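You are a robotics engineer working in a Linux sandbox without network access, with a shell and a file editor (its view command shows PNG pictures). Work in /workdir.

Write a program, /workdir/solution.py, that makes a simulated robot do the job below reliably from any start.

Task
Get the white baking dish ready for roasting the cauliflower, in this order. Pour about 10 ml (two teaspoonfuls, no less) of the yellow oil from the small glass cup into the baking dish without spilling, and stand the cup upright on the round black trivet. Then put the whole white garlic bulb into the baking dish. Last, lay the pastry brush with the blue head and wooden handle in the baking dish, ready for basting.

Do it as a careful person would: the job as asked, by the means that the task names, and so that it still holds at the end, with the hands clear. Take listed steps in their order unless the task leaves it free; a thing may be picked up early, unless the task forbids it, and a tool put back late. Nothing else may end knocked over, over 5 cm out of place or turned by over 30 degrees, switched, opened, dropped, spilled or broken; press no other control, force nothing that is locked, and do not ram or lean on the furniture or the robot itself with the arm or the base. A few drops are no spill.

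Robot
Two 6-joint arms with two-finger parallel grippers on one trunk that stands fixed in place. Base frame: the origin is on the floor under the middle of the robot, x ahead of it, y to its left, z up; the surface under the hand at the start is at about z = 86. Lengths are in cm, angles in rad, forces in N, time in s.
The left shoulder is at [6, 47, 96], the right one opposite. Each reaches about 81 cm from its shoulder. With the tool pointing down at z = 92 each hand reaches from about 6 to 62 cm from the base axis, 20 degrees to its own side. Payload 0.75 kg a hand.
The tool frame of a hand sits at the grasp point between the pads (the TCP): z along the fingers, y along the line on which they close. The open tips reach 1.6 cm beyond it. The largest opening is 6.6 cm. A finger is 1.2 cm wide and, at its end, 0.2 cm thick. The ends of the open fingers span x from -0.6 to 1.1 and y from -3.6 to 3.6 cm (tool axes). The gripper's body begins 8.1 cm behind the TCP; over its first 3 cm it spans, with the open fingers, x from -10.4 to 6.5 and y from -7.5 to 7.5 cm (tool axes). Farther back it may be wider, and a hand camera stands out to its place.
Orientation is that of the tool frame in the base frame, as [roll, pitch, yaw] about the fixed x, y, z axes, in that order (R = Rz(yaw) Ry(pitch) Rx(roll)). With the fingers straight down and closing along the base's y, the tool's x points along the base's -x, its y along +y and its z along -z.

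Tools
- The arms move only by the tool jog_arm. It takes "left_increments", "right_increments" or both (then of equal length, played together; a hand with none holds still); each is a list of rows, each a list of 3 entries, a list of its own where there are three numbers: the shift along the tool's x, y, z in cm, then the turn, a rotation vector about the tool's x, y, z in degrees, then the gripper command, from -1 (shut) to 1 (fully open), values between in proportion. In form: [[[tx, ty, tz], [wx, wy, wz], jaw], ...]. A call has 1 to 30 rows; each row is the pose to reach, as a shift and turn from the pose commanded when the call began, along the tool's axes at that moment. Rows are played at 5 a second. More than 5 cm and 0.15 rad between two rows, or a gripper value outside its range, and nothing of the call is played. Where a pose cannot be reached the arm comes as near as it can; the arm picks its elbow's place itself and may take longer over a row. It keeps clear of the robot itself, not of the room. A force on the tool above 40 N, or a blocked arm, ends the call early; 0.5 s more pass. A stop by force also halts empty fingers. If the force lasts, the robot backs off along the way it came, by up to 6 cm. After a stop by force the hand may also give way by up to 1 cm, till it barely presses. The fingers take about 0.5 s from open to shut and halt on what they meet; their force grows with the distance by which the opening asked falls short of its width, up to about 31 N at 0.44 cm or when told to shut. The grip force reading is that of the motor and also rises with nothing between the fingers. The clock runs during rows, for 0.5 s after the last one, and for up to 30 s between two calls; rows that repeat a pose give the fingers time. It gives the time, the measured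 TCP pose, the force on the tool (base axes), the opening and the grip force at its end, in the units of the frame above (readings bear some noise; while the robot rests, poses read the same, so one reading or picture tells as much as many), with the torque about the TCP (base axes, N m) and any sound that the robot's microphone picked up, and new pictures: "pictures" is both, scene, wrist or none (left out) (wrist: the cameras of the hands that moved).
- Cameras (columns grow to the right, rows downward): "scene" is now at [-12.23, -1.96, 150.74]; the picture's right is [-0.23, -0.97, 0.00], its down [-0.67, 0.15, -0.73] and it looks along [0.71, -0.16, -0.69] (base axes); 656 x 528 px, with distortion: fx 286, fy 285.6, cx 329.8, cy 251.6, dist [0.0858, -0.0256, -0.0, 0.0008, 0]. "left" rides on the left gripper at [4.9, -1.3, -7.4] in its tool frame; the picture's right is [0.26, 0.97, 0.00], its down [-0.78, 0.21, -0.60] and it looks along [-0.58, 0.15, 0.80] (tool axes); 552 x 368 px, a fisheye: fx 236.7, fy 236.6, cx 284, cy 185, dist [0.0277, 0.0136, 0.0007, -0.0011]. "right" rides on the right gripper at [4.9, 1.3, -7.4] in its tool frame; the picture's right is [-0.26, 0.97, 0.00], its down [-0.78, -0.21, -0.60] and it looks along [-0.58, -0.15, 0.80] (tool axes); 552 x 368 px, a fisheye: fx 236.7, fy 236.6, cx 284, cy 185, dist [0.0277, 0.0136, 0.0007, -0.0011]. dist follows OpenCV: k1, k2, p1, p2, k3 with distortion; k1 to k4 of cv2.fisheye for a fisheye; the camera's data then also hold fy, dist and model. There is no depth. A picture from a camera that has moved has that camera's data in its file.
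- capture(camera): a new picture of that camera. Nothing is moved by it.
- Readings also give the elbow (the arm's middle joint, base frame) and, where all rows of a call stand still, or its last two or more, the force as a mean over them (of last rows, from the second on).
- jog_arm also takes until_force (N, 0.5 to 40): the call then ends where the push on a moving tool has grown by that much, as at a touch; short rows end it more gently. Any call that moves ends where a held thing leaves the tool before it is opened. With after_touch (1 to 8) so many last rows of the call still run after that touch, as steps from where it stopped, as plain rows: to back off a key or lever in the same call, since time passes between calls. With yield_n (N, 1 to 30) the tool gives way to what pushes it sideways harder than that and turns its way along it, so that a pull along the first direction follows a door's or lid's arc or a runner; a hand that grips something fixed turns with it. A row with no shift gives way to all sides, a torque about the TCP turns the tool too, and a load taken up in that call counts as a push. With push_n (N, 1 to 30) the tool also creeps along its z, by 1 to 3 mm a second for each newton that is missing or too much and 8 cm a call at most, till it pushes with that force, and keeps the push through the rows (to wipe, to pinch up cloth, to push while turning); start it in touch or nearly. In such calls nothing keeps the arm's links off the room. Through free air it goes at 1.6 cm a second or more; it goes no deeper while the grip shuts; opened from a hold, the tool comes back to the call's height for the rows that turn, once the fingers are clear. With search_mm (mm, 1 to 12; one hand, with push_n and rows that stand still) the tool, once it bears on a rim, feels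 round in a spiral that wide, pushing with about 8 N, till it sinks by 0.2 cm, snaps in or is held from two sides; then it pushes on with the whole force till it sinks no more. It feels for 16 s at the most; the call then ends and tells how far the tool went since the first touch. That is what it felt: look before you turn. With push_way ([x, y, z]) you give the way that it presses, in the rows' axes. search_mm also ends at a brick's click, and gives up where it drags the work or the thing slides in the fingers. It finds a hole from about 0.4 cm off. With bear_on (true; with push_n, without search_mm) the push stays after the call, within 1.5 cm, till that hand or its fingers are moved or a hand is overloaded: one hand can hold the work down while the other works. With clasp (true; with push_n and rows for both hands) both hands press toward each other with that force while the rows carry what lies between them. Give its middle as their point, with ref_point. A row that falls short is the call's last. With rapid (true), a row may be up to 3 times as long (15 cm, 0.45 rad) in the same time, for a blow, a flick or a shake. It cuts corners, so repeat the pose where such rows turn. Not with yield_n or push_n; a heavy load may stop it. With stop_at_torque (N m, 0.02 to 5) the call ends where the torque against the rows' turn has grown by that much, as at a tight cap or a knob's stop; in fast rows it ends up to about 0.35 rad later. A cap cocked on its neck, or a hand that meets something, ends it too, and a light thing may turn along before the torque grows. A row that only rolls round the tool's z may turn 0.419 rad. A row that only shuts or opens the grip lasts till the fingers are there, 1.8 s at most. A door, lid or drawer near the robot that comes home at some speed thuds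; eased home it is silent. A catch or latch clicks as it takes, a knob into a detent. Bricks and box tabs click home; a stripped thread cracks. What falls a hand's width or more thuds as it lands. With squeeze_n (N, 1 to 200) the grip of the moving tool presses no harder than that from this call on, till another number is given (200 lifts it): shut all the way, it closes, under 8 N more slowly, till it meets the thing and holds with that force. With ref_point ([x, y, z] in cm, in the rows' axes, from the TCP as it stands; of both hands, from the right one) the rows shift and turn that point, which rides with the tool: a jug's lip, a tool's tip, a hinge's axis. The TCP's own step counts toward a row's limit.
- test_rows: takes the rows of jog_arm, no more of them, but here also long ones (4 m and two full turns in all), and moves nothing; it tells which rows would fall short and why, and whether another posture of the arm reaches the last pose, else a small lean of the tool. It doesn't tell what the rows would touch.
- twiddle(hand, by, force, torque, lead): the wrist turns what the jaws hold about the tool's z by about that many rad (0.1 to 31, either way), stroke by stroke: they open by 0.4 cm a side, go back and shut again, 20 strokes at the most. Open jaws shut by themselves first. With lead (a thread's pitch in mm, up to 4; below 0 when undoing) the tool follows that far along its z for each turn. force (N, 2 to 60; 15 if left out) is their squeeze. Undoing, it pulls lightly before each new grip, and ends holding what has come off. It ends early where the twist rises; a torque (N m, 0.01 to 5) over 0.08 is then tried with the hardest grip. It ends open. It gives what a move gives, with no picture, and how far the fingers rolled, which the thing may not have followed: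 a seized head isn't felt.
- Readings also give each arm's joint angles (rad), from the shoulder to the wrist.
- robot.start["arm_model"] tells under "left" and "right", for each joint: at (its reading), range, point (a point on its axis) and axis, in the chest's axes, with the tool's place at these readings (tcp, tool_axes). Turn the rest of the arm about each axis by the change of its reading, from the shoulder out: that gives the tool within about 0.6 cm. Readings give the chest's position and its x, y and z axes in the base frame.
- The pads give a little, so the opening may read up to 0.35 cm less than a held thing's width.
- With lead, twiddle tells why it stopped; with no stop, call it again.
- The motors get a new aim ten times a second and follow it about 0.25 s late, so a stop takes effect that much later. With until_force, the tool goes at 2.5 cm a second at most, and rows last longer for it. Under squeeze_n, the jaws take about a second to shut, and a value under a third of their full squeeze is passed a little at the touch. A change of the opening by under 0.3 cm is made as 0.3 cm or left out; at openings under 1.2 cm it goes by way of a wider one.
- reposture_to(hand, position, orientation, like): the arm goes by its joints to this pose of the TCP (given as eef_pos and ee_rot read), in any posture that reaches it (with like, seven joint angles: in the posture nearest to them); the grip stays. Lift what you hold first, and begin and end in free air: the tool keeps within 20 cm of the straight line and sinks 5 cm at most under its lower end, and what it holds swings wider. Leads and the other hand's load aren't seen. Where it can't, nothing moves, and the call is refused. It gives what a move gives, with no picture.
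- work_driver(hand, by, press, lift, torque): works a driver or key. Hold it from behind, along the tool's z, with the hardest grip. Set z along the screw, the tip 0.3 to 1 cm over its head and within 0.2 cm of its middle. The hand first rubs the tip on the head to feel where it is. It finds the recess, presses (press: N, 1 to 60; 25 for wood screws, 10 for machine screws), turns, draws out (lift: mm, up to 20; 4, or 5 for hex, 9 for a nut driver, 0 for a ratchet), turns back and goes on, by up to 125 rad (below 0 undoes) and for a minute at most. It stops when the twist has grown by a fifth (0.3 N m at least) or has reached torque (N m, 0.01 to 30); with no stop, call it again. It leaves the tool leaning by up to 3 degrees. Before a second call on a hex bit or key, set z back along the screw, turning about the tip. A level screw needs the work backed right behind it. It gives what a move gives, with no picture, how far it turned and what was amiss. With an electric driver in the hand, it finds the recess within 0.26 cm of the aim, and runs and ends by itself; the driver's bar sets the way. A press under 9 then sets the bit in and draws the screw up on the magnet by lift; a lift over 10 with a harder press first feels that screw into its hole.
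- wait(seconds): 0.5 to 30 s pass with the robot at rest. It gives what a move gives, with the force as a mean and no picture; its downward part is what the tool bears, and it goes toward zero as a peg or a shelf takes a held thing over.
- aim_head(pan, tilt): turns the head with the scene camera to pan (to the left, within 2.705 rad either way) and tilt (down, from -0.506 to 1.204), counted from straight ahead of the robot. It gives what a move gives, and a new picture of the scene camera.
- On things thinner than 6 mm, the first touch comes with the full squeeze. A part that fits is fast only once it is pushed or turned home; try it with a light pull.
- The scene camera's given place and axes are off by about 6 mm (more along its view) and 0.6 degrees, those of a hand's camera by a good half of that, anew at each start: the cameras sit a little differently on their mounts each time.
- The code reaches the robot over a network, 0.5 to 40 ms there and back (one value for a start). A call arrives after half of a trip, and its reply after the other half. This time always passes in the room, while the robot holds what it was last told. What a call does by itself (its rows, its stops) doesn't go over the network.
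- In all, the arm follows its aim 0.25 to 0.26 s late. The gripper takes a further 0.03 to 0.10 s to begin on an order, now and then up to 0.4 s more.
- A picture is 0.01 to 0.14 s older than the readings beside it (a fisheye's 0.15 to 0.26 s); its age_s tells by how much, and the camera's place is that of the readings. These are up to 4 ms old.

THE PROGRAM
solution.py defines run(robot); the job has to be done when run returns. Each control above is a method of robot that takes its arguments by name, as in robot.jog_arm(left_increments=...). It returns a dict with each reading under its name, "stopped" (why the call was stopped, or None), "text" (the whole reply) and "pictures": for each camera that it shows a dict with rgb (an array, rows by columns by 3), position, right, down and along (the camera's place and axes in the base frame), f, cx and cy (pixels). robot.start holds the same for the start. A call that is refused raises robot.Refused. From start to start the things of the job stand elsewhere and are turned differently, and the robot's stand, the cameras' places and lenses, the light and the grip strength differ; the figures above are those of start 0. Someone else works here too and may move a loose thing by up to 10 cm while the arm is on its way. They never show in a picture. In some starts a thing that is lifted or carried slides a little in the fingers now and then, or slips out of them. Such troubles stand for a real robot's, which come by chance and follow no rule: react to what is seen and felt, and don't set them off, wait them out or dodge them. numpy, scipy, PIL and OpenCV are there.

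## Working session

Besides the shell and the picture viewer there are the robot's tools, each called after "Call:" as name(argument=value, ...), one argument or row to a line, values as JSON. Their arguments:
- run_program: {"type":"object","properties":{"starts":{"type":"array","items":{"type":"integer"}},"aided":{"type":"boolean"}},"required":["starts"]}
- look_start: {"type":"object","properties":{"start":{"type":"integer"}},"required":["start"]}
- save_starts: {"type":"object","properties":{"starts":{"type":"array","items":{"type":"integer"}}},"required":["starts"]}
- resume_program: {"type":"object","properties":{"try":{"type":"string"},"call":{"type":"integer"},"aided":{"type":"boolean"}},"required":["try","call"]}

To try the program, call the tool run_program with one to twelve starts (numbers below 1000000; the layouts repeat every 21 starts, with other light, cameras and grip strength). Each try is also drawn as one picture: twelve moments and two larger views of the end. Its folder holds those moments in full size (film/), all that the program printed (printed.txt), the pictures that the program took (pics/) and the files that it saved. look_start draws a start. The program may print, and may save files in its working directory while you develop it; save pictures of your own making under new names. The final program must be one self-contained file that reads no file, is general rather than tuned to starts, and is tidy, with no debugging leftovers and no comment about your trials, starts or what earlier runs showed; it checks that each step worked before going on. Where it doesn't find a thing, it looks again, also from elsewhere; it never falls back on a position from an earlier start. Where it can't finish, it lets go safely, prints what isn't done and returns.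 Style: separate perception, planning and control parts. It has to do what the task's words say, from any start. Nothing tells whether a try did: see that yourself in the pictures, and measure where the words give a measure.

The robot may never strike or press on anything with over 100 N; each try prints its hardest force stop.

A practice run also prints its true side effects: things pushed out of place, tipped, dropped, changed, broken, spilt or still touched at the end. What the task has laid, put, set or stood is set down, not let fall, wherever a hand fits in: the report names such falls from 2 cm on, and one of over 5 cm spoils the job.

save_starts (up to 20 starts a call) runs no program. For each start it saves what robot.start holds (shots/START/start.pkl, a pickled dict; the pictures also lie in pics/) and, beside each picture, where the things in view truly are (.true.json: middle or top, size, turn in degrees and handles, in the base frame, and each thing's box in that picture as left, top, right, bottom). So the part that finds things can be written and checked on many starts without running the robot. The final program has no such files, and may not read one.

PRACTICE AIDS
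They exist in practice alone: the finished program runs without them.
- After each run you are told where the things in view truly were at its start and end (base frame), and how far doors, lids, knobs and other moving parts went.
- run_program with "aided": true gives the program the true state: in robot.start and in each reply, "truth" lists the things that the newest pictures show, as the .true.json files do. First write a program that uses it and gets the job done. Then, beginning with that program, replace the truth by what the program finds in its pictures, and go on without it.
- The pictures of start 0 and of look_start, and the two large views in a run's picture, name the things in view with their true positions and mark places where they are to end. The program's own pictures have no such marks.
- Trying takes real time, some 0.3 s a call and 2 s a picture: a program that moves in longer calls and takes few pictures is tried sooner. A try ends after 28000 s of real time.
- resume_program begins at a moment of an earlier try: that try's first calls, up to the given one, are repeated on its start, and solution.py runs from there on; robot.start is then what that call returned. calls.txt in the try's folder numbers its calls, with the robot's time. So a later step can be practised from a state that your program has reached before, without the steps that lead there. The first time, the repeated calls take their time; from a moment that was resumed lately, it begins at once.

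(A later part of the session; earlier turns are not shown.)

```bash
cd /workdir; sed -n 520,1000p solution.py
```

```text
def peaks(score, grid, floor, spacing):
    """Places on the table where the score is highest nearby and above the floor, the best first."""
    size = 2 * round(spacing / grid.cell) + 1
    cells = np.argwhere((score >= cv2.dilate(score, np.ones((size, size), np.uint8))) & (score > floor))
    return grid.to_table(cells[np.argsort(-score[tuple(cells.T)])])


def search_grid(near, reach, cell):
    return Grid(TABLE_X, TABLE_Y, cell) if near is None else Grid.around(near, reach, cell)


def rounded_outline(half_size, radius, z):
    """Points round a rectangle with round corners, and the outward direction at each."""
    far = circle(20.0, 72)[:, :2]
    for _ in range(8):
        core = np.clip(far, radius - half_size, half_size - radius)
        outward = (far - core) / np.linalg.norm(far - core, axis=1, keepdims=True)
        edge = core + radius * outward
        far = far * ((np.linalg.norm(edge, axis=1) + 0.05) / np.linalg.norm(far, axis=1))[:, None]
    return at_height(edge, z), at_height(outward, 0.0)


def dish_score(camera):
    """A function that tells how well placings of the dish fit the picture, judged that deep beside its outline."""
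    handles = np.array([[DISH_HALF_SPAN[0] * end, y, DISH_RIM_Z - 0.3] for end in (1, -1) for y in range(-4, 5)])
    parts = (rounded_outline(DISH_HALF_SIZE, DISH_CORNER_RADIUS, DISH_RIM_Z),
             rounded_outline(DISH_HALF_SIZE - 1.3, DISH_CORNER_RADIUS - 0.7, TABLE_Z + 0.7),
             (handles, np.sign(handles) * [1, 0, 0]))
    points, outward = (np.concatenate(part) for part in zip(*parts))
    whiteness = np.clip(camera.bright, 0.15, 0.55)
    wood = (np.abs(camera.bright) < 0.25).astype(np.float32)

    def score(placings, depth=0.6):
        inner, outer = (laid_out(points + way * depth * outward, placings) for way in (-1, 1))
        return contrast(camera, whiteness, inner, outer, 0.4) - camera.sample(wood, inner).mean(1)

    return score


def best_dish_placing(score, middle, reach):
    fits, shifts = [], list(product(np.arange(-reach, reach + 0.1, 1.5), repeat=2))
    for yaws in (range(0, 60, 10), range(60, 120, 10), range(120, 180, 10)):
        placings = np.array([[*(middle[:2] + shift), yaw] for shift in shifts for yaw in yaws])
        fits.append(climb(score, placings[score(placings, 1.5).argmax()], [0.7, 0.7, 4]))
    return max(fits, key=lambda fit: fit[1])


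def find_dish(camera):
    """The pose of the dish's foot (x along its length) in a picture from far off, or None."""
    grid = search_grid(None, 0, 0.5)
    fullness = ring_mean(camera.sample(camera.bright, grid.points(DISH_RIM_Z - 1)) > 0.4, 0, 12, grid.cell)
    if fullness.max() < 0.4:
        return None
    placing, quality = best_dish_placing(dish_score(camera), peaks(fullness, grid, 0.39, 10)[0], 7.5)
    return lying_at(placing, placing[2]) if quality > 0.1 else None


def dish_misfit(camera, dish):
    """By how much better another place than the known one fits what shows of the dish beside the arm."""
    score = dish_score(camera)
    here = climb(score, [*dish.position[:2], bearing(dish.axes[:, 0])], [0.25, 0.25, 1.2], rounds=3)[1]
    return best_dish_placing(score, dish.position, 10.5)[1] - here


def find_trivet(camera):
    """The middle of the trivet's top, known by its dark round edge and its bars, or None."""
    grid = search_grid(None, 0, 0.25)
    way, clarity = edges(camera.sample(camera.bright, grid.points(TABLE_Z + 0.9), np.nan), 0.03)
    ring = ring_kernel(TRIVET_RADIUS, TRIVET_RADIUS + 0.6, grid.cell)
    span = np.arange(len(ring)) - len(ring) // 2
    outward = -np.exp(-1j * np.arctan2(span[:, None], span[None]))
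    edge = np.mean([fftconvolve(clarity * way ** k, ring * outward ** k, "same").real for k in (1, 2, 3, 4)], 0)
    bars = np.abs(fftconvolve(clarity * way ** 2, ring_kernel(0, TRIVET_RADIUS - 1.5, grid.cell), "same"))
    found = peaks(0.7 * edge + 0.3 * bars, grid, 0.36, 8)
    return at_height(found[0], TRIVET_TOP_Z) if len(found) else None


def oil_map(camera, grid):
    """How much each place looks like the oil in a glass: olive, and no brighter than the wood."""
    points = grid.points(TABLE_Z + 1.5)
    bright, warm, green = (camera.sample(image, points) for image in (camera.bright, camera.warm, camera.green))
    green, warm = (ring_mean(image, 0, 2.2, grid.cell) - ring_mean(image, 5, 7, grid.cell) for image in (green, warm))
    plain = ring_mean(np.abs(bright - ring_mean(bright, 5, 7, grid.cell)) < 0.3, 0, 2.2, grid.cell)
    return np.tanh(green / 0.04) * plain * np.clip(0.6 + warm / 0.15, 0.3, 1.0)


def beside_dish(camera, dish, points):
    """Whether points lie neither in the dish nor behind it."""
    return inside_dish(dish, [points, camera.crossing(points, DISH_RIM_Z)], DISH_HALF_SPAN).max(0) < -0.5


def guess_cup_places(camera, dish):
    """Places where the oil cup may stand, from a picture taken far off, the likeliest first."""
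    grid = search_grid(None, 0, 0.4)
    score = oil_map(camera, grid) * beside_dish(camera, dish, grid.points(TABLE_Z + 1.5))
    return at_height(peaks(score, grid, 0.2, 4), TABLE_Z)


def rim_image(camera):
    """High along thin greenish lines, such as the bead of the cup's rim."""
    green = np.log(camera.rgb + 20) @ GREEN_AXIS
    ridge = np.tanh((blurred(green, 1.8) - blurred(green, 6)) / 0.015)
    return ridge * (blurred(camera.rgb.mean(2), 1.5) > 45)


def find_cup(camera, near, floor_z=TABLE_Z):
    """The pose of the standing cup's rim in a close picture, or None."""
    grid, ridge = search_grid(near, 18, 0.12), rim_image(camera)
    rim_z, rim = floor_z + CUP_RIM_HEIGHT, circle(CUP_RIM_RADIUS, 72)
    score = ring_mean(camera.sample(ridge, grid.points(rim_z)), CUP_RIM_RADIUS - 0.15, CUP_RIM_RADIUS + 0.15, grid.cell)
    for place in peaks(score, grid, 0.2, 3)[:3]:
        middle, quality = climb(lambda c: camera.sample(ridge, c[:, None] + rim).mean(1),
                                at_height(place, rim_z), [0.2, 0.2, 0.1], rounds=4, width=4)
        contents = camera.sample(camera.bright, (middle - 2.8 * UP + circle(1.5, 24))[None])
        if quality > 0.35 and np.median(contents) < 0.45:
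            return Pose(middle, np.eye(3))
    return None


def find_held_cup(camera, expected):
    """The pose of the held cup's rim, which may have swung about its pinched wall or slid; None if not seen."""
    ridge, eye = rim_image(camera) * (camera.yellow < 0.3), expected.inverse().place(camera.pose.position)
    rim, pinch = circle(CUP_RIM_RADIUS, 72), np.array([0, CUP_RIM_RADIUS, -1.0])

    def swings(changes):
        return rotation(np.radians(changes[:, :3] * [1, 1, 0]))

    def score(changes):
        axes = swings(changes)
        points = np.einsum("nij,pj->npi", axes, rim - pinch) + pinch + changes[:, None, 2:]
        seen_from_above = ((eye - points[:, 0]) * axes[:, :, 2]).sum(1) > 1.0
        pixels = camera.project(expected.place(points))
        lengths = np.clip(np.linalg.norm(pixels - np.roll(pixels, 1, 1), axis=-1), 1e-3, 25)
        return seen_from_above * np.average(camera.sample(ridge, expected.place(points)), 1, lengths)

    change, quality = scatter(score, [6, 12, 0.6, 0.3, 0.4])
    swing = swings(change[None])[0]
    return expected @ Pose(pinch + change[2:] - swing @ pinch, swing) if quality > 0.18 else None


def measure_puddle(camera, spot, cup):
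    """The volume (ml) of the puddle near the spot; None if the cup and the hands hide too much of the place."""
    yellow = np.where(camera.black | camera.covered(cup.place(cup_surface(0.5))), np.nan, camera.yellow)
    ring, surface = circle(1.0, 72), DISH_FLOOR_Z + OIL_FILM / 2
    around = camera.sample(yellow, (at_height(spot, surface) + 5 * ring)[None], np.nan)
    if np.isfinite(around).mean() < 0.3:
        return None
    yellow = np.clip(yellow - np.clip(np.nanpercentile(around, 20), -0.1, 0.1), 0.03, 0.3)

    def score(circles):
        middles, radii = at_height(circles[:, None], surface), circles[:, 2, None, None]
        return contrast(camera, yellow, middles + ring * (radii - 0.3), middles + ring * (radii + 0.3), 0.2)

    circles = np.array([[*(spot[:2] + shift), radius] for shift in product(np.arange(-2, 2.1, 0.25), repeat=2)
                        for radius in np.arange(1.0, 7.0, 0.2)])
    (*middle, radius), quality = climb(score, circles[score(circles).argmax()], [0.12, 0.12, 0.1])
    radii = np.arange(radius / 2, radius + 1.5, 0.04)
    rays = camera.sample(yellow, at_height(middle, surface) + ring[:, None] * radii[:, None], np.nan)
    steps = np.nan_to_num(rays[:, :-8] - rays[:, 8:])
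    edge = radii[4 + steps.argmax(1)][steps.max(1) > 0.08]
    return math.pi * float(np.median(edge)) ** 2 * OIL_FILM if quality > 0.2 and len(edge) > 8 else 0.0


def guess_garlic_places(camera, dish, near=None, faintest=0.25):
    """Places of small white round things beside the dish, the one with the most garlic-like tint first."""
    grid, middle = search_grid(near, 16, 0.25), (GARLIC_WAIST + 0.3) * UP
    points = grid.points(TABLE_Z) + middle
    white = np.clip(camera.sample(camera.bright, points), 0.1, 0.7)
    score = ring_mean(white, 0, GARLIC_RADIUS - 0.3, grid.cell) - ring_mean(white, 3.4, 4.4, grid.cell)
    places = at_height(peaks(blurred(score, 1) * beside_dish(camera, dish, points), grid, faintest, 3), TABLE_Z)
    tint, disc = camera.warm - 3 * camera.green, np.r_[circle(0.7, 16), circle(1.4, 16)] + middle
    return sorted(places, key=lambda place: -np.median(camera.sample(tint, (place + disc)[None])))


def find_garlic(camera, near, dish):
    """The garlic's pose in a close picture from above, or None. It is round and, unlike a heap of salt, smooth."""
    edge, grain = circle(1.0, 54), np.abs(blurred(camera.bright, 0.7) - blurred(camera.bright, 2.5))

    def score(places):
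        waists = at_height(places, TABLE_Z + GARLIC_WAIST)[:, None]
        return contrast(camera, camera.bright, waists + edge * (GARLIC_RADIUS - 0.35),
                        waists + edge * (GARLIC_RADIUS + 0.05), 0.5)

    for guess in guess_garlic_places(camera, dish, near, faintest=0.1):
        place, quality = climb(score, guess[:2], [0.2, 0.2], rounds=3, width=5)
        skin = at_height(place, TABLE_Z + GARLIC_WAIST) + np.array([0.6, 1.0, 1.4, 1.8])[:, None, None] * edge
        if quality - 8 * np.median(camera.sample(grain, skin)) > 0.38:
            return lying_at(place, 0)
    return None


def find_garlic_in_dish(camera, dish):
    """Its place, or None. White on white, it shows as a cluster of edges that run every way."""
    grid = Grid.around(dish.position, 14, 0.2)
    points = grid.points(DISH_FLOOR_Z + 0.7)
    way, clarity = edges(camera.sample(np.log(camera.rgb[..., 0] + 8), points), 0.02)
    clarity *= camera.sample(eroded((camera.yellow < 0.2) & ~camera.black, 5), points)
    clarity *= inside_dish(dish, camera.crossing(points, DISH_RIM_Z)) > 1.2
    disc = ring_kernel(0, GARLIC_RADIUS, grid.cell)
    aligned = np.abs(fftconvolve(clarity * way ** 2, disc, "same"))
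    found = peaks(fftconvolve(clarity, disc, "same") - aligned, grid, 0.37, 5)
    return at_height(found[0], DISH_FLOOR_Z) if len(found) else None


def find_brush(camera, near=None, floor_z=TABLE_Z, expected=None):
    """The pose of the brush's middle on its floor (x toward the blue head), or None.

    The search starts from blue patches, and from where the head is expected, which may be outside the picture.
    """
    grid, z = search_grid(near, 24, 0.3), floor_z + 0.7 * BRUSH_THICKNESS
    half, neck = BRUSH_LENGTH / 2, BRUSH_LENGTH / 2 - BRUSH_HEAD_LENGTH
    warm = blurred(camera.warm, 0.8)
    handle, head = np.linspace(0.8 - half, neck - 0.3, 24), np.linspace(neck + 0.3, half - 0.6, 10)
    pairs = [([x, 0.45 * side, z], [x, 1.45 * side, z]) for x in handle for side in (1, -1)]
    pairs += [([x, 2.3 * side, z], [x, 1.3 * side, z]) for x in head for side in (1, -1)]
    pairs += [([neck - 0.4, y, z], [neck + 0.4, y, z]) for y in np.linspace(-0.7, 0.7, 10)]
    pairs += [([0.4 - half, y, z], [-0.4 - half, y, z]) for y in np.linspace(-0.45, 0.45, 6)]
    warmer, colder = np.array(pairs).transpose(1, 0, 2)

    def score(placings):
        return contrast(camera, warm, laid_out(warmer, placings), laid_out(colder, placings), 0.4)

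    heads = list(peaks(ring_mean(camera.sample(warm, grid.points(z)) < -0.3, 0, 3, grid.cell), grid, 0.15, 4)[:4])
    if expected is not None:
        heads.append(expected.place([(neck + half) / 2, 0, 0])[:2])
    fits = []
    for blue in heads:
        placings = np.array([[*(blue - back * heading(yaw)[:2] + side * heading(yaw + 90)[:2]), yaw]
                             for yaw in range(0, 360, 4) for back in range(4, 11) for side in (-0.5, 0, 0.5)])
        fits.append(climb(score, placings[score(placings).argmax()], [0.4, 0.4, 2]))
    placing, quality = max(fits, key=lambda fit: fit[1], default=(None, 0))
    return lying_at(placing, placing[2], floor_z) if quality > 0.3 else None


def find_brush_in_dish(camera, dish):
    """Its pose, if its middle lies well within the dish's rim; else None."""
    brush = find_brush(camera, dish.position, DISH_FLOOR_Z)
    return brush if brush is not None and inside_dish(dish, brush.position) > 1.5 else None

# ======================================================================================
# Planning
# ======================================================================================

LIFT = DISH_HEIGHT + 2.0  # what is carried passes over the dish
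HAND_OUTLINE = np.array([[x, y * side, z] for side in (1, -1) for x, y, z in (
    (0.5, 3.6, 1.6), (0.5, 4.8, -2.5), (0.5, 6.2, -5.5), (2.0, 7.5, -8.1),
    (6.5, 3.5, -8.1), (6.5, 3.5, -11.0), (-10.4, 1.0, -8.1), (-10.4, 1.0, -11.0))])
HAND_BALLS = np.array([[0, 0, -2.5, 3.0], [-1, 0, -9, 8.0], [0, 0, -16, 6.0], [0, 0, -23, 6.0]])  # middle, radius
LEFT_EYE = np.array([4.9, -1.3, -7.4])
PUDDLE_SPOT, GARLIC_SPOT, BRUSH_SPOT = (-4.4, 2.8), (5.8, 3.4), (0.0, -4.4)  # in the dish's frame, or mirrored
PINCH_BEARING, PINCH_DEPTH = 25.0, 0.6
CUP_REACH, GARLIC_REACH = 81.0, 68.0  # from the shoulder
STRETCHED = 0.85  # the elbow's angle below which the arm gets clumsy
POURING_TILTS = (25, 50, 70)


@dataclass
class Obstacle:
    """An upright block: a rectangular core, widened all round by a radius."""
    pose: Pose
    core: np.ndarray
    radius: float
    top: float

    def distance(self, points):
        flat = np.abs(self.pose.inverse().place(points)[:, :2])
        sideways = np.linalg.norm(np.maximum(flat - self.core, 0), axis=1) - self.radius
        return np.maximum(sideways, points[:, 2] - self.top).min()


def dish_obstacle(dish):
    return Obstacle(dish, DISH_HALF_SPAN - DISH_CORNER_RADIUS, DISH_CORNER_RADIUS, DISH_RIM_Z)


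def round_obstacle(place, radius, top):
    return Obstacle(lying_at(place, 0), np.zeros(2), radius, top)


def crowding(tool, obstacles):
    """A cost for a hand that comes close to other things."""
    gap = min((obstacle.distance(tool.place(HAND_OUTLINE)) for obstacle in obstacles), default=math.inf)
    return max(0.0, 2.2 - gap) ** 2


def strain(kinematics, poses, joints=None):
    """A cost for going straight through the poses; infinite if the arm cannot."""
    joints, worst = kinematics.posture(poses[0]) if joints is None else joints, 0.0
    for first, second in zip(poses, poses[1:]):
        distance, angle = first.gap(second)
        count = math.ceil(max(distance / 6, angle / 0.25, 1))
        for k in range(count):
            last = joints
            joints = None if last is None else kinematics.inverse(first.toward(second, (k + 1) / count), last)
            if joints is None or np.abs(joints - last).max() > 0.9:
                return math.inf
            elbow, wrist = joints[2], abs(joints[4])
            shortfalls = STRETCHED - elbow, elbow - 2.4, 0.4 - wrist, (abs(joints[5]) - 2.6) / 2
            worst = max(worst, 10 * np.maximum(shortfalls, 0).sum())
    return worst


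def least_cost(options, cost):
    """Of (fixed cost, option) pairs: the least sum of fixed and further cost, and the option that has it."""
    least, best = math.inf, None
    for fixed, option in sorted(options, key=lambda pair: pair[0]):
        total = fixed + cost(option) if fixed < least else math.inf
        if total < least:
            least, best = total, option
    return least, best


def cheapest(options, cost, what):
    best = least_cost(options, cost)[1]
    if best is None:
        raise Setback(f"{what} is out of reach")
    return best


def downward(yaw, lean=0.0, roll=0.0):
    """Tool axes with the fingers down, leaning toward the yaw and rolled about that direction."""
    return turn("z", yaw) @ turn("x", roll) @ turn("y", -lean) @ FINGERS_DOWN


def raised(tool, height):
    return tool.shifted(height * UP)


def way_up(kinematics, joints, height):
    """The tool's pose that much higher; an arm that is stretched out also draws back toward its shoulder."""
    tool = kinematics.forward(joints)
    outward = heading(bearing(tool.position - kinematics.shoulder))
    options = [(back / 3, tool.shifted(height * UP - back * outward)) for back in (0, 3, 6, 9)]
    return cheapest(options, lambda pose: strain(kinematics, [tool, pose], joints), "the way up")


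def levelled(tool, held):
    """The tool turned such that what it holds is upright."""
    axis = (tool @ held).axes[:, 2]
    swing = np.cross(axis, UP)
    swing *= math.acos(min(axis[2], 1.0)) / (np.linalg.norm(swing) + 1e-9)
    return Pose(tool.position, rotation(swing) @ tool.axes)


def outlook(kinematics, reach, inward, z, lean=0.0, spin=0.0, roll=0.0):
    """A pose over the table, counted from the shoulder and mirrored for the left arm."""
    side = -np.sign(kinematics.shoulder[1])
    return Pose(at_height(kinematics.shoulder + reach * heading(side * inward), z),
                downward(side * inward, lean, side * roll) @ turn("z", side * spin))


def cup_outlook(kinematics, place):
    yaw = bearing(place - kinematics.shoulder)
    return Pose(at_height(place - 11 * heading(yaw), TABLE_Z + 13), downward(yaw, 35))


def top_outlook(kinematics, place):
    yaw = bearing(place - kinematics.shoulder)
    back = max(0.0, apart(place, kinematics.shoulder) - 46)
    return Pose(at_height(place - back * heading(yaw), TABLE_Z + 15), downward(yaw, min(30.0, 3 * back)))


def spot_in(dish, corner, spot):
    """A spot on the dish's floor, mirrored by the corner's signs."""
    return at_height(dish.place([*np.multiply(corner, spot), 0]), DISH_FLOOR_Z)


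def pinch_pose(cup, lean, short):
    """The tool astride the cup's wall on its y side; the fingers may stay short of where the wall runs along them."""
    slope = math.radians(lean)
    behind = PINCH_DEPTH * math.tan(slope) + 1.1 / math.cos(slope)
    ahead = 1.6 * math.sin(slope) + 0.6 * math.cos(slope)
    wall = (CUP_RIM_RADIUS + math.sqrt(CUP_RIM_RADIUS ** 2 - (short + (behind + ahead) / 2) ** 2)) / 2
    down_the_wall = -turn("x", -CUP_WALL_SLANT)[:, 2]
    return cup @ Pose([(behind - ahead) / 2 - short, wall, 0.1] + PINCH_DEPTH * down_the_wall,
                      downward(0, lean, -CUP_WALL_SLANT))


def plan_pinch(kinematics, rim):
    """The tool's pose for pinching the cup's wall, and the cup's pose (y toward that wall) once it is pinched."""
    options = []
    for lean, (offset, short) in product(range(20, 60, 2), ((PINCH_BEARING, 0.0), (20, 0.6), (16, 1.2))):
        cup = lying_at(rim, bearing(rim - kinematics.shoulder) + offset, rim[2])
        tool = pinch_pose(cup, lean, short)
        drawn_in = cup.shifted(tool.position - pinch_pose(cup, lean, 0.0).position)
        options.append((((lean - 20) / 20) ** 2 + 0.6 * short ** 2, (tool, drawn_in)))

    def cost(option):
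        tool = option[0]
        stooping = max(0.0, TABLE_Z + 3.6 - tool.place(HAND_OUTLINE[HAND_OUTLINE[:, 2] < -8])[:, 2].min())
        return strain(kinematics, [before_pinch(tool), tool]) + 0.8 * stooping

    return cheapest(options, cost, "the cup")


def before_pinch(tool):
    return raised(tool.shifted(-3 * tool.axes[:, 2]), 3)


@dataclass
class Pour:
    """A way to tip the cup with its lip low over one spot in the dish, so that nothing splashes."""
    dish: Pose
    corner: tuple
    yaw: float  # where the fingers point
    twist: float  # how far the lip lies ahead of the wall that is opposite the pinch

    @property
    def spot(self):
        return spot_in(self.dish, self.corner, PUDDLE_SPOT)

    def tool(self, held, tilt, least_z=DISH_FLOOR_Z + 1.9):
        """The lowest pose at this tilt that keeps the cup and the hand above least_z and off the dish's walls."""
        tipped = turn("z", self.yaw + self.twist) @ turn("x", tilt)
        cup = Pose(self.spot + CUP_RADIUS * tipped[:, 1], tipped @ turn("z", -self.twist))
        tool = cup @ held.inverse()
        points = np.r_[cup.place(cup_surface()), tool.place(HAND_OUTLINE)]
        floors = np.interp(inside_dish(self.dish, points), [2.0, 3.7], [DISH_RIM_Z + 0.8, DISH_FLOOR_Z])
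        return raised(tool, (np.maximum(floors, least_z) - points[:, 2]).max())

    def hover(self, held):
        """The pose with the cup upright over the dish, and out of the way of a look at the puddle."""
        return self.tool(held, 0, TABLE_Z + LIFT).shifted(-6 * heading(self.yaw))

    def lip_height(self, held, tilt):
        return (self.tool(held, tilt) @ held).position[2] - CUP_RADIUS * math.sin(math.radians(tilt)) - DISH_FLOOR_Z

    def hidden_share(self, held, eye):
        """How much of the full puddle's edge the cup, the hand and the dish's wall hide from an eye."""
        tool, edge = self.tool(held, POURING_TILTS[1]), self.spot + circle(4.2, 24)
        rays = (eye - edge) / np.linalg.norm(eye - edge, axis=1, keepdims=True)
        middles = np.r_[tool.place(HAND_BALLS[:, :3]), (tool @ held).place([[0, 0, -1.5]])]
        misses = np.linalg.norm(np.cross(middles[:, None] - edge, rays), axis=-1)
        over_wall = edge + rays * (DISH_RIM_Z - DISH_FLOOR_Z) / rays[:, 2:]
        blocked = (misses < np.r_[HAND_BALLS[:, 3], CUP_RADIUS][:, None]).any(0)
        return (blocked | (inside_dish(self.dish, over_wall) < 1)).mean()


def watching_pose(spot, yaw, dip=42.0, distance=29.0):
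    """The left tool's pose from which its camera sees the spot just beside the open fingers."""
    axes = downward(yaw, 72 - dip)
    eye = spot - distance * (math.cos(math.radians(dip)) * heading(yaw) - math.sin(math.radians(dip)) * UP)
    return Pose(eye - axes @ LEFT_EYE, axes)


def plan_pour(kinematics, joints, held, dish, corners):
    """A low pour that the left hand can watch, and that leaves room for the garlic and the brush within reach."""
    right, left, options = kinematics["right"], kinematics["left"], []
    for corner, offset, twist in product(corners, range(-30, 61, 15), (0, 20, 40, 60)):
        pour = Pour(dish, corner, bearing(dish.position - right.shoulder) + offset, twist)
        eye = watching_pose(pour.spot, bearing(pour.spot - left.shoulder)).place(LEFT_EYE)
        stretch = sum(max(0.0, apart(spot_in(dish, corner, spot), arm.shoulder) - 52)
                      for spot, arm in ((BRUSH_SPOT, left), (GARLIC_SPOT, right)))
        height = np.mean([pour.lip_height(held, tilt) for tilt in (42, 52, 62)])
        awkwardness = abs(offset - 15) / 90 + twist / 120
        options.append((2 * height + 3 * pour.hidden_share(held, eye) + stretch / 8 + awkwardness, pour))

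    def cost(pour):
        tools = [pour.hover(held)] + [pour.tool(held, tilt) for tilt in POURING_TILTS]
        return strain(right, [right.forward(joints)] + tools, joints)

    return cheapest(options, cost, "the dish")


def plan_watch(kinematics, pour, held):
    """The left tool's pose for watching the puddle, well away from the other hand."""
    pouring = [pour.hover(held)] + [pour.tool(held, tilt) for tilt in POURING_TILTS]
    facing, options = bearing(pour.spot - kinematics.shoulder), []
    for offset, dip, distance in product(range(-45, 46, 15), (38, 46, 54), (26, 30, 34, 38)):
        watch = watching_pose(pour.spot, facing + offset, dip, distance)
        gap = min((np.linalg.norm(watch.place(HAND_BALLS[:, :3])[:, None] - tool.place(HAND_BALLS[:, :3]), axis=-1)
                   - HAND_BALLS[:, 3, None] - HAND_BALLS[:, 3]).min() for tool in pouring)
        options.append((4 * pour.hidden_share(held, watch.place(LEFT_EYE)) + max(0.0, 6 - gap) + distance / 25
                        + abs(offset) / 120, watch))
    return cheapest(options, lambda watch: strain(kinematics, [watch, watch]), "a view of the dish")


def setting_down(kinematics, joints, held, obstacles=()):
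    """A function that gives the cost of carrying the held thing from these joint angles to a goal."""
    here = kinematics.forward(joints)

    def cost(goal):
```

```bash
cd /workdir; sed -n 1000,1330p solution.py
```

```text
    def cost(goal):
        tool = goal @ held.inverse()
        return strain(kinematics, [here, raised(tool, LIFT), tool], joints) + crowding(tool, obstacles)

    return cost


def any_heading(kinematics, held, place, best_offset=0.0):
    """Poses at a place for a round thing; the cheapest has the hand pointing away from the shoulder."""
    facing = bearing(place - kinematics.shoulder) + best_offset - bearing(held.inverse().axes[:, 1]) + 90
    return [(abs(offset) / 90, Pose(place, turn("z", facing + offset))) for offset in range(-120, 121, 15)]


def garlic_goals(kinematics, held, dish, corner):
    """Poses in the dish's four quarters; the one beside the oil leaves a dry lane for the brush."""
    quarters = {(1, 1): 0.0, (1, -1): 1.0, (-1, 1): 1.5, (-1, -1): 2.0}
    return [(fixed + extra, goal) for quarter, extra in quarters.items()
            for fixed, goal in any_heading(kinematics, held, spot_in(dish, np.multiply(corner, quarter), GARLIC_SPOT))]


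def brush_goals(dish, side):
    """Poses along the dish, away from the garlic's side; rolling the brush a little lets the arm reach farther."""
    place = spot_in(dish, (1, side), BRUSH_SPOT)
    return [(abs(roll) / 24, Pose(place, dish.axes @ turn("z", flip) @ turn("x", roll)))
            for flip in (0, 180) for roll in (0, 8, -8, 16, -16, 24, -24)]


def garlic_grips(kinematics, garlic):
    facing = bearing(garlic.position - kinematics.shoulder)
    return [(abs(offset) / 90 + lean / 25, Pose(garlic.position + 2.4 * UP, downward(facing + offset, lean)))
            for offset in range(-90, 91, 15) for lean in (0, 10, 20, 30)]


def brush_grips(kinematics, brush):
    facing, grips = bearing(brush.position - kinematics.shoulder), []
    for flip, lean in product((0, 180), (0, 10, -10, 20, -20, 30, -30)):
        yaw = bearing(brush.axes[:, 0]) + flip
        tips = 1.6 * math.cos(math.radians(lean)) + 0.9 * math.sin(math.radians(abs(lean)))
        along = 1.0 - 1.2 * math.sin(math.radians(lean)) * (1 if flip == 0 else -1)
        grips.append((abs(wrapped(yaw - facing)) / 180 + abs(lean) / 25,
                      Pose(brush.place([along, 0, tips + 0.05]), downward(yaw, lean))))
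    return grips


def plan_grip(kinematics, thing, grips, goals_for, obstacles, what):
    """The tool's pose for taking a thing, such that it can also be set down at one of its goals."""
    def cost(tool):
        above, held = raised(tool, LIFT), tool.inverse() @ thing
        taking = strain(kinematics, [above, tool]) + crowding(tool, obstacles)
        if taking == math.inf:
            return taking
        return taking + least_cost(goals_for(held), setting_down(kinematics, kinematics.posture(above), held))[0]

    return cheapest(grips, cost, what)


# ======================================================================================
# Control
# ======================================================================================

OPEN, HALF_OPEN, SHUT = 1.0, 0.15, -1.0
WIDEST = 6.6
FIRM_GRIP = 12.0  # N; with less, the fingers are still on their way


def eased(rows):
    """The shares of a way that takes so many rows at full pace, with a gentle start and end."""
    count = math.ceil(rows) + (2 if rows > 1 else 1)
    speeds = np.minimum(np.minimum(np.arange(count) + 1, count - np.arange(count)), 3)
    return np.cumsum(speeds) / speeds.sum()


@dataclass
class Hold:
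    held: Pose  # of the thing, in the tool frame
    origin: np.ndarray  # the joint angles at which the hand took it
    least_opening: float


class Link:
    """The robot with its latest readings and its calibration."""

    def __init__(self, robot):
        self.robot, self.readings = robot, dict(robot.start)
        self.kinematics = {hand: Kinematics(robot.start, hand) for hand in ("right", "left")}
        self.calibration = Calibration(self.kinematics)

    def call(self, control, **arguments):
        try:
            reply = getattr(self.robot, control)(**arguments)
        except self.robot.Refused as refusal:
            raise Setback(f"the robot refused {control}: {refusal}") from refusal
        self.readings.update(reply)
        return reply

    def joint_readings(self, hand):
        return np.array(self.readings[hand + "_joint angles"], float)[JOINTS]

    def look(self, name):
        """A new picture, with the camera's true place."""
        camera = Camera(self.call("capture", camera=name)["pictures"][name])
        camera.pose = self.calibration.true_pose(name, camera, None if name == "scene" else self.joint_readings(name))
        return camera


class Arm:
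    """Moves one tool to true poses, allowing for the joints' offsets, sag and friction."""

    def __init__(self, link, hand):
        self.link, self.hand, self.kinematics = link, hand, link.kinematics[hand]
        self.command = link.joint_readings(hand)
        self.sense = np.zeros(6)
        self.learned_lag = np.zeros((3, 6))
        self.jaw = OPEN
        self.hold = None

    @property
    def joints(self):
        return self.link.joint_readings(self.hand) + self.link.calibration.joint_offsets(self.hand)

    @property
    def pose(self):
        return self.kinematics.forward(self.joints)

    @property
    def opening(self):
        return self.link.readings[self.hand + "_gripper_width"]

    def _usual_lag(self, joints, sense):
        """Where each joint comes to rest, relative to its command, after turning in the given sense."""
        tool, points, axes = self.kinematics.chain(joints)
        outward = np.cross(axes[1], UP)
        masses = np.array([points[1] + points[2], points[2] + points[4], points[4] + tool.position]) / 2
        load = np.array([0.8, 0.8, 0.9]) @ ((masses - points[1]) @ outward)
        sag = np.array([0, 0.019 * load - 0.2, -0.1, 0, 0.2, 0])
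        friction = np.array([0.2, 0.45 + 0.01 * abs(load), 0.3, 0.3, 0.3, 0.3])
        return np.radians(sag - sense * friction)

    def _commands(self, path):
        here, commands = self.joints, []
        for joints in path:
            turning = np.abs(joints - here) > 0.003
            self.sense = np.where(turning, np.sign(joints - here), self.sense)
            here = np.where(turning, joints, here)
            lag = self._usual_lag(joints, self.sense) + self.learned_lag[self.sense.astype(int), range(6)]
            commands.append(joints - self.link.calibration.joint_offsets(self.hand) - lag)
        return commands

    def _learn(self):
        """Remember how far the joints have come to rest from their commands."""
        lag = self.link.joint_readings(self.hand) - self.command
        surprise = np.clip(lag - self._usual_lag(self.joints, self.sense), -0.03, 0.03)
        cells = self.sense.astype(int), range(6)
        self.learned_lag[cells] += 0.6 * (surprise - self.learned_lag[cells])

    def _play(self, rows, jaws, **options):
        """Play joint commands as the rows of one call. Gives why the robot stopped early, or None."""
        origin = self.kinematics.forward(self.command).inverse()
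        steps = [origin @ self.kinematics.forward(row) for row in rows]
        increments = [[step.position.tolist(), np.degrees(rotation_vector(step.axes)).tolist(), float(jaw)]
                      for step, jaw in zip(steps, jaws)]
        reply = self.link.call("jog_arm", **{self.hand + "_increments": increments}, pictures="none", **options)
        self.command = self.link.joint_readings(self.hand) if reply["stopped"] else rows[-1]
        return reply["stopped"]

    def follow(self, path, hold=2):
        """Go through true joint angles, and stay at the last for so many rows. Gives why it stopped early, or None."""
        rows = [self.command]
        for command in self._commands(path):
            last = rows[-1]
            distance, angle = self.kinematics.forward(last).gap(self.kinematics.forward(command))
            count = math.ceil(max(distance / 4.6, angle / 0.135, 1e-6))
            rows += [last + (command - last) * (k + 1) / count for k in range(count)]
        rows = rows[1:] + rows[-1:] * hold
        for first in range(0, len(rows), 30):
            stopped = self._play(rows[first:first + 30], [self.jaw] * 30)
            if stopped:
                return stopped
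        self._learn()
        return None

    def _insist(self, plan_path, **options):
        """Follow a path. The joints' friction alone can pass for a force, so go on after stops that gained ground."""
        remaining, stalls = math.inf, 0
        while stalls < 3:
            path = plan_path()
            stopped = self.follow(path, **options)
            if self.hold and self.opening < self.hold.least_opening:
                self.hold = None
                raise Setback(f"the {self.hand} hand lost what it held")
            before, remaining = remaining, self.pose.gap(self.kinematics.forward(path[-1]))[0]
            if not stopped or remaining < 0.5:
                return
            stalls += remaining > before - 0.3
        raise Setback(f"the {self.hand} arm was stopped: {stopped}")

    def swing_to(self, pose):
        """Go to a pose in free air by the joints."""
        goal = self.kinematics.posture(pose)
        if goal is None:
            raise Setback(f"the {self.hand} arm cannot reach {np.round(pose.position)}")

        def path():
            start, (distance, angle) = self.joints, self.pose.gap(pose)
            rows = max(distance / 3.5, angle / 0.12, np.abs(goal - start).max() / 0.12)
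            return [start + (goal - start) * share for share in eased(rows)]

        self._insist(path)

    def move(self, pose, pace=2.5, turn_pace=6.0, **options):
        """Go straight to a pose; the paces are per row."""
        def path():
            start, joints = self.pose, [self.joints]
            distance, angle = start.gap(pose)
            for share in eased(max(distance / pace, math.degrees(angle) / turn_pace)):
                joints.append(self.kinematics.inverse(start.toward(pose, share), joints[-1]))
                if joints[-1] is None:
                    raise Setback(f"the {self.hand} arm cannot reach {np.round(pose.position)}")
            return joints[1:]

        self._insist(path, **options)

    def rise(self, height):
        self.move(way_up(self.kinematics, self.joints, height), pace=1.2)

    def lift_level(self, z):
        """Take the tool straight up to that height, and turn what it holds upright on the way."""
        upright = levelled(self.pose, self.hold.held)
        self.move(raised(upright, z - upright.position[2]), pace=1.2, turn_pace=4.0)

    def settle(self, pose, tolerance, tries=2, **options):
        """Go straight to a pose, then work off what is left of the way; a stretched arm overshoots such small steps."""
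        self.move(pose, **options)
        for _ in range(tries):
            if self.pose.gap(pose)[0] > max(tolerance, 0.7 if self.joints[2] < STRETCHED else 0.0):
                self.move(pose)

    def set_jaw(self, jaw, **options):
        """Open or shut the fingers in small steps, so that they do not flick what lies between them."""
        self.jaw = jaw
        for _ in range(4):  # a stop by force halts the fingers too
            now = 2 * self.opening / WIDEST - 1
            steps = int(np.clip(abs(jaw - now) / 0.1, 1, 6))
            jaws = [*np.linspace(now, jaw, steps + 1)[1:].clip(SHUT, OPEN), jaw, jaw]
            if not self._play([self.command] * len(jaws), jaws, **options):
                return
        raise Setback(f"the {self.hand} hand's fingers were stopped")

    def take(self, tool, thing, openings, squeeze):
        """Go the last bit to the tool's pose and grip the thing there; the fingers have to stop within the openings."""
        self.settle(tool, 0.3, tries=1, pace=0.7)
        self.set_jaw(SHUT, squeeze_n=squeeze)
        if self.link.readings[self.hand + "_grip_force"] < FIRM_GRIP:
            self.set_jaw(SHUT)
        if not openings[0] < self.opening < openings[1] or self.pose.gap(tool)[0] > 1.2:
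            raise Setback(f"the {self.hand} hand missed its grip")
        self.hold = Hold(self.pose.inverse() @ thing, self.joints, openings[0])

    def release(self, jaw):
        self.hold = None
        self.set_jaw(jaw)


# ======================================================================================
# The job
# ======================================================================================

OIL_AIM, OIL_ENOUGH = 11.3, 10.9  # ml; 10 and a margin for the error of the measure
OIL_RUNNING = 6.0  # ml; a puddle of this size leaves no doubt that the oil runs
OIL_UNSEEN = 3.5  # ml; so much may count as poured on the strength of the tilt alone
SLOWEST_FLOW, FASTEST_FLOW = 0.6, 2.0  # ml for each further degree of tilt
PUDDLE_WEIGHTS = {"left": 1.0, "scene": 0.87, "right": 0.83}  # the poorer a camera's view, the less it counts
FIRST_TILT, LAST_TILT = 25.0, 90.0
DISH_DOUBT = 0.06  # a misfit above this may mean that the dish has been moved
ATTEMPTS = 5
HEAD_PANS, HEAD_TILT = (-0.1, -0.55, 0.35), 0.8
PARKING = {"right": (28, -20, 112), "left": (28, -5, 112)}
OUTLOOKS = {
    "left": [(34, 25, 109), (40, 25, 101, 0, 50), (40, 30, 101, 0, -50), (46, 40, 104, -15),
             (46, 35, 102, 25, 0, 20), (38, 30, 102, 10, 0, -20)],
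    "right": [(35, 10, 110), (42, 15, 102, 0, 50), (42, 8, 102, 0, -50), (46, 25, 106, -15), (54, 28, 101, 5),
              (60, 22, 100, 28, 0, -20), (57, 15, 100, 25, 0, 20), (56, 12, 100, 10)]}


class Job:
    def __init__(self, robot):
        self.link = Link(robot)
        self.right, self.left = Arm(self.link, "right"), Arm(self.link, "left")
        self.pan = self.dish = self.trivet = None
        self.corners = list(product((1, -1), repeat=2))  # where in the dish the oil may go; only one once it is chosen
        self.oil = self.oil_seen = 0.0  # poured so far, and the largest puddle that has been measured
        self.tilt = FIRST_TILT  # how far the cup has been tipped for it
        self.garlic_lifted = self.brush_lifted = False
        self.garlic_side = None  # the sign of its y in the dish's frame

    # ---- looking

    def park(self, arm):
        pose = outlook(arm.kinematics, *PARKING[arm.hand])
        if arm.pose.gap(pose)[0] > 3:
            arm.swing_to(pose)

    def scene(self, pan=HEAD_PANS[0]):
        if pan != self.pan:
            self.link.call("aim_head", pan=pan, tilt=HEAD_TILT)
            self.pan = pan
        return self.link.look("scene")

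    def head_views(self):
        return (self.scene(pan) for pan in HEAD_PANS)

    def all_views(self, arm):
        """Pictures from ever other places: a free arm gets out of the head's way, and then looks too."""
        self.park(arm)
        yield from self.head_views()
        for numbers in OUTLOOKS[arm.hand]:
            arm.swing_to(outlook(arm.kinematics, *numbers))
            yield self.link.look(arm.hand)

    def views_past(self, arm):
        """Pictures of the head, for which a hand that holds something rises out of the way if need be."""
        yield self.scene()
        arm.rise(12)
        yield from self.head_views()

    def rising_views(self, arm):
        """Pictures of a hand's camera from where it is, and then from higher up."""
        yield self.link.look(arm.hand)
        arm.rise(6)
        yield self.link.look(arm.hand)
```

```bash
cd /workdir; sed -n 1330,1660p solution.py
```

```text
    def close_views(self, arm, poses):
        for pose in poses:
            if arm.kinematics.posture(pose) is not None:
                arm.swing_to(pose)
                yield self.link.look(arm.hand)

    @staticmethod
    def first_found(find, views):
        return next((found for found in map(find, views) if found is not None), None)

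    def seek(self, what, find, views):
        found = self.first_found(find, views)
        if found is None:
            raise Setback(f"{what} is nowhere to be seen")
        return found

    def seek_closely(self, what, guess, reach, closer, find):
        """Look with the right hand's camera at the places within reach that a picture from afar suggests."""
        arm = self.right

        def confirm(place):
            views = self.close_views(arm, [closer(arm.kinematics, place)])
            return self.first_found(lambda camera: find(camera, place), views)

        def follow_up(camera):
            places = [place for place in guess(camera, self.dish) if apart(place, arm.kinematics.shoulder) < reach]
            return self.first_found(confirm, places[:3])

        return self.seek(what, follow_up, self.all_views(arm))

    def calibrate(self):
        self.park(self.right)
        self.park(self.left)
        views = [("scene", self.scene(), None)]
        for arm in (self.left, self.right):
            for numbers in OUTLOOKS[arm.hand]:
                arm.swing_to(outlook(arm.kinematics, *numbers))
                views.append((arm.hand, self.link.look(arm.hand), self.link.joint_readings(arm.hand)))
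            self.park(arm)
        if min(self.link.calibration.fit(views).values()) < 40:
            raise Setback("the cameras' pictures do not agree")

    def locate_dish(self, views):
        """Find the dish anew, without swapping its ends. Tells whether it has been moved."""
        known, self.dish = self.dish, self.seek("the baking dish", find_dish, views)
        if known is None:
            return True
        swing = wrapped(bearing(self.dish.axes[:, 0]) - bearing(known.axes[:, 0]), 180)
        self.dish = Pose(self.dish.position, turn("z", swing) @ known.axes)
        return apart(self.dish.position, known.position) > 1.0 or abs(swing) > 5

    def locate_trivet(self, views):
        """Find the trivet anew. Tells whether it has been moved."""
        known, self.trivet = self.trivet, self.seek("the trivet", find_trivet, views)
        return known is None or apart(self.trivet, known) > 3.0

    # ---- taking and carrying

    def close_in(self, arm, what, find, thing, tool, stages):
        """Bring the tool near its grip by stages, each a shift from it, and after each see where the thing is by then.

        Gives the small change of the thing's pose that the tool has to follow.
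        """
        moved = Pose(np.zeros(3), np.eye(3))
        for index, shift in enumerate(stages):
            arm.settle((moved @ tool).shifted(shift), 0.3 if index else 1.0, pace=1.2 if index else 2.5)
            seen = self.first_found(lambda camera: find(camera, thing.position), self.rising_views(arm))
            if seen is None or apart(seen.position, thing.position) > 2.5:
                raise Setback(f"{what} is no longer where it was")
            moved = seen @ thing.inverse()
        return moved

    def work_in_dish(self, arm, stages):
        """Run the generator stages() and look at the dish whenever it pauses; start over if the dish has been moved."""
        start, allowed = arm.pose, DISH_DOUBT
        for _ in range(ATTEMPTS):
            misfits = (dish_misfit(self.scene(), self.dish) for _ in stages())
            alarm = next((misfit for misfit in misfits if misfit > allowed), None)
            if alarm is None:
                return
            arm.lift_level(start.position[2])
            self.park(self.left if arm is self.right else self.right)
            arm.move(start, pace=2.0)
            if not self.locate_dish(self.head_views()):  # the hand only hid too much of it
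                allowed = alarm + DISH_DOUBT
        raise Setback("the dish does not stay in its place")

    def lay_in_dish(self, arm, goals_for, jaw):
        """Lift what the hand has taken, and set it down at the best of its goals."""
        held = arm.hold.held

        def stages():
            goal = cheapest(goals_for(held), setting_down(arm.kinematics, arm.joints, held), "the dish")
            tool = goal @ held.inverse()
            arm.settle(raised(tool, LIFT), 0.5, pace=2.0)
            yield
            arm.move(raised(tool, 1.5), pace=1.2)
            yield
            arm.move(raised(tool, 0.1), pace=0.6)

        arm.move(raised(arm.pose, LIFT), pace=1.2)
        self.work_in_dish(arm, stages)
        arm.release(jaw)
        arm.move(raised(arm.pose, LIFT + 1), pace=1.2)

    # ---- the oil

    def take_cup(self):
        arm = self.right
        arm.jaw = HALF_OPEN
        self.locate_dish(self.all_views(arm))
        self.locate_trivet(self.all_views(arm))
        rim = self.seek_closely("the oil cup", guess_cup_places, CUP_REACH, cup_outlook, find_cup)
        tool, cup = plan_pinch(arm.kinematics, rim.position)
        back = before_pinch(tool).position - tool.position
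        moved = self.close_in(arm, "the cup", find_cup, rim, tool, [back, 0.45 * back])
        arm.take(moved @ tool, moved @ cup, (0.08, 1.6), 200)
        arm.move(raised(before_pinch(moved @ tool), LIFT - 3), pace=1.0)

    def look_at_held_cup(self):
        """Measure how the cup hangs in the fingers, and give that pose."""
        arm = self.right
        rim = find_held_cup(self.link.look("right"), arm.pose @ arm.hold.held)
        if rim is not None:
            arm.hold.held = arm.pose.inverse() @ rim
        return arm.hold.held

    def carry_cup(self, plan):
        """Go to the tool pose that plan(held) gives with its result; plan anew there, as the cup may have slid."""
        for _ in range(2):
            hover, result = plan(self.look_at_held_cup())
            self.right.settle(hover, 0.5, pace=2.0)
        return result

    def poured(self, pour):
        """The oil in the dish (ml). A hand or a reflection can hide some of it, so the largest measure counts."""
        cup = self.right.pose @ self.right.hold.held
        measures = {name: measure_puddle(self.link.look(name), pour.spot, cup) for name in PUDDLE_WEIGHTS}
        volumes = [volume * PUDDLE_WEIGHTS[name] for name, volume in measures.items() if volume is not None]
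        if not volumes:
            raise Setback("the dish's floor is hidden")
        return max(volumes)

    def tip_further(self, pour, held):
        """Tip the cup by a step that cannot give much more than what is missing, and see how much has come."""
        step = np.clip((OIL_AIM - self.oil) / FASTEST_FLOW, 0.9, 3.0)
        self.tilt += step
        self.corners = [pour.corner]
        self.right.move(pour.tool(held, self.tilt), turn_pace=2.0, hold=12)
        self.oil_seen = max(self.oil_seen, self.poured(pour))
        at_least = self.oil + step * SLOWEST_FLOW if self.oil > OIL_RUNNING else 0.0
        self.oil = np.clip(at_least, self.oil_seen, self.oil_seen + OIL_UNSEEN)

    def pouring_stages(self):
        """Lower the cup into the dish, tip it on till there is enough oil, and raise it again."""
        arm = self.right

        def plan(held):
            way = plan_pour(self.link.kinematics, arm.joints, held, self.dish, self.corners)
            return way.hover(held), way

        pour = self.carry_cup(plan)
        self.left.swing_to(plan_watch(self.left.kinematics, pour, arm.hold.held))
        yield
        held = self.look_at_held_cup()
        over_rim = pour.tool(held, FIRST_TILT - 8, DISH_RIM_Z + 0.8)
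        arm.move(over_rim, turn_pace=4.0)
        yield
        arm.move(pour.tool(held, FIRST_TILT), pace=1.0)
        while self.oil < OIL_ENOUGH and self.tilt < LAST_TILT:
            yield
            self.tip_further(pour, held)
        arm.move(pour.tool(held, FIRST_TILT), turn_pace=4.0)
        arm.move(over_rim, pace=1.0)
        arm.move(pour.hover(held), turn_pace=4.0)

    def pour_oil(self):
        self.take_cup()
        self.work_in_dish(self.right, self.pouring_stages)
        if self.oil < OIL_ENOUGH:
            raise Setback(f"the cup gave only {self.oil:.0f} ml")
        print(f"Poured about {self.oil:.1f} ml.")
        self.park(self.left)

    def cup_is_on_trivet(self):
        arm = self.right
        self.locate_trivet(self.all_views(arm))
        poses = [raised(closer(arm.kinematics, self.trivet), 2) for closer in (cup_outlook, top_outlook)]
        rim = self.first_found(lambda camera: find_cup(camera, self.trivet, TRIVET_TOP_Z), self.close_views(arm, poses))
        return rim is not None and apart(rim.position, self.trivet) < TRIVET_RADIUS - 3

    def stand_cup(self):
        arm = self.right
        if not arm.hold:
            if self.cup_is_on_trivet():
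                return
            self.take_cup()
        obstacles = [dish_obstacle(self.dish)]
        obstacles += [round_obstacle(place, GARLIC_RADIUS, TABLE_Z + GARLIC_HEIGHT)
                      for place in guess_garlic_places(self.scene(), self.dish)]

        def plan(held):
            goals = any_heading(arm.kinematics, held, self.trivet + CUP_RIM_HEIGHT * UP, PINCH_BEARING)
            best = cheapest(goals, setting_down(arm.kinematics, arm.joints, held, obstacles), "the trivet")
            return raised(best, LIFT) @ held.inverse(), best @ held.inverse()

        for _ in range(ATTEMPTS):
            tool = self.carry_cup(plan)
            if not self.locate_trivet(self.views_past(arm)):
                arm.move(raised(tool, 1.2), pace=1.2)
                if not self.locate_trivet(self.views_past(arm)):
                    break
                arm.lift_level(tool.position[2] + LIFT)
        else:
            raise Setback("the trivet does not stay in its place")
        arm.move(raised(tool, -0.15), pace=0.5)
        arm.release(HALF_OPEN)
        arm.move(before_pinch(arm.pose), pace=1.0)
        arm.rise(6)
        if not self.cup_is_on_trivet():
            raise Setback("the cup does not stand on the trivet")

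    # ---- the garlic and the brush

    def garlic_is_in_dish(self):
        self.locate_dish(self.all_views(self.right))
        place = self.first_found(lambda camera: find_garlic_in_dish(camera, self.dish), self.head_views())
        if place is not None:
            self.garlic_side = math.copysign(1, self.dish.inverse().place(place)[1])
        return place is not None

    def put_garlic(self):
        arm = self.right
        arm.jaw = OPEN
        if self.garlic_lifted and self.garlic_is_in_dish():
            return
        self.locate_dish(self.all_views(arm))

        def find(camera, near):
            return find_garlic(camera, near, self.dish)

        def goals_for(held):
            return garlic_goals(arm.kinematics, held, self.dish, self.corners[0])

        garlic = self.seek_closely("the garlic", guess_garlic_places, GARLIC_REACH, top_outlook, find)
        obstacles = [dish_obstacle(self.dish), round_obstacle(self.trivet, TRIVET_RADIUS, TRIVET_TOP_Z),
                     round_obstacle(self.trivet, CUP_RADIUS, TRIVET_TOP_Z + CUP_HEIGHT)]
        tool = plan_grip(arm.kinematics, garlic, garlic_grips(arm.kinematics, garlic), goals_for,
                         obstacles, "the garlic")
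        moved = self.close_in(arm, "the garlic", find, garlic, tool, [6 * UP, 3.5 * UP])
        arm.take(moved @ tool, moved @ garlic, (4.0, 6.3), 20)
        self.garlic_lifted = True
        self.lay_in_dish(arm, goals_for, OPEN)
        if not self.garlic_is_in_dish():
            raise Setback("the garlic is not in the dish")

    def brush_is_in_dish(self):
        self.locate_dish(self.all_views(self.left))
        return self.first_found(lambda camera: find_brush_in_dish(camera, self.dish), self.head_views()) is not None

    def lay_brush(self):
        arm = self.left
        arm.jaw = HALF_OPEN
        if self.brush_lifted and self.brush_is_in_dish():
            return
        self.locate_dish(self.all_views(arm))

        def find(camera, near):
            return find_brush(camera, near, expected=brush)

        def goals_for(_):
            return brush_goals(self.dish, self.garlic_side)

        brush = self.seek("the brush", find_brush, self.all_views(arm))
        tool = plan_grip(arm.kinematics, brush, brush_grips(arm.kinematics, brush), goals_for,
                         [dish_obstacle(self.dish)], "the brush")
        arm.swing_to(raised(tool, 12))
        moved = self.close_in(arm, "the brush", find, brush, tool, [6 * UP, 2.5 * UP])
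        arm.take(moved @ tool, moved @ brush, (0.7, 3.0), 200)
        self.brush_lifted = True
        self.lay_in_dish(arm, goals_for, -0.1)
        if not self.brush_is_in_dish():
            raise Setback("the brush is not in the dish")

    # ---- setbacks

    def let_go(self, arm):
        """Put back what the hand holds, open it and lift it clear."""
        if arm.hold:
            above = way_up(arm.kinematics, arm.hold.origin, LIFT)
            arm.lift_level(above.position[2])
            arm.move(above, pace=2.0)
            arm.move(arm.kinematics.forward(arm.hold.origin), pace=0.8)
        if arm.jaw == SHUT:
            arm.release(OPEN if arm.opening > 2.5 else HALF_OPEN)
        if arm.pose.position[2] < TABLE_Z + 12:
            arm.rise(TABLE_Z + 13 - arm.pose.position[2])

    def clear_hands(self):
        for arm in (self.left, self.right):
            self.let_go(arm)
            self.park(arm)

    def persist(self, step):
        """Try a step till it works, each time after a setback with the hands cleared. Tells whether it did."""
        for attempt in range(ATTEMPTS):
            try:
                if attempt:
                    self.clear_hands()
                step()
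                return True
            except Setback as setback:
                print(f"Setback: {setback}.")
        return False


def run(robot):
    job = Job(robot)
    steps = {"calibrate the cameras": job.calibrate,
             "pour the oil into the dish": job.pour_oil,
             "stand the cup on the trivet": job.stand_cup,
             "put the garlic into the dish": job.put_garlic,
             "lay the brush in the dish": job.lay_brush}
    for index, step in enumerate(steps.values()):
        if not job.persist(step):
            job.persist(job.clear_hands)
            print("Not done: " + "; ".join(list(steps)[index:]) + ".")
            return
    print("Done.")
```

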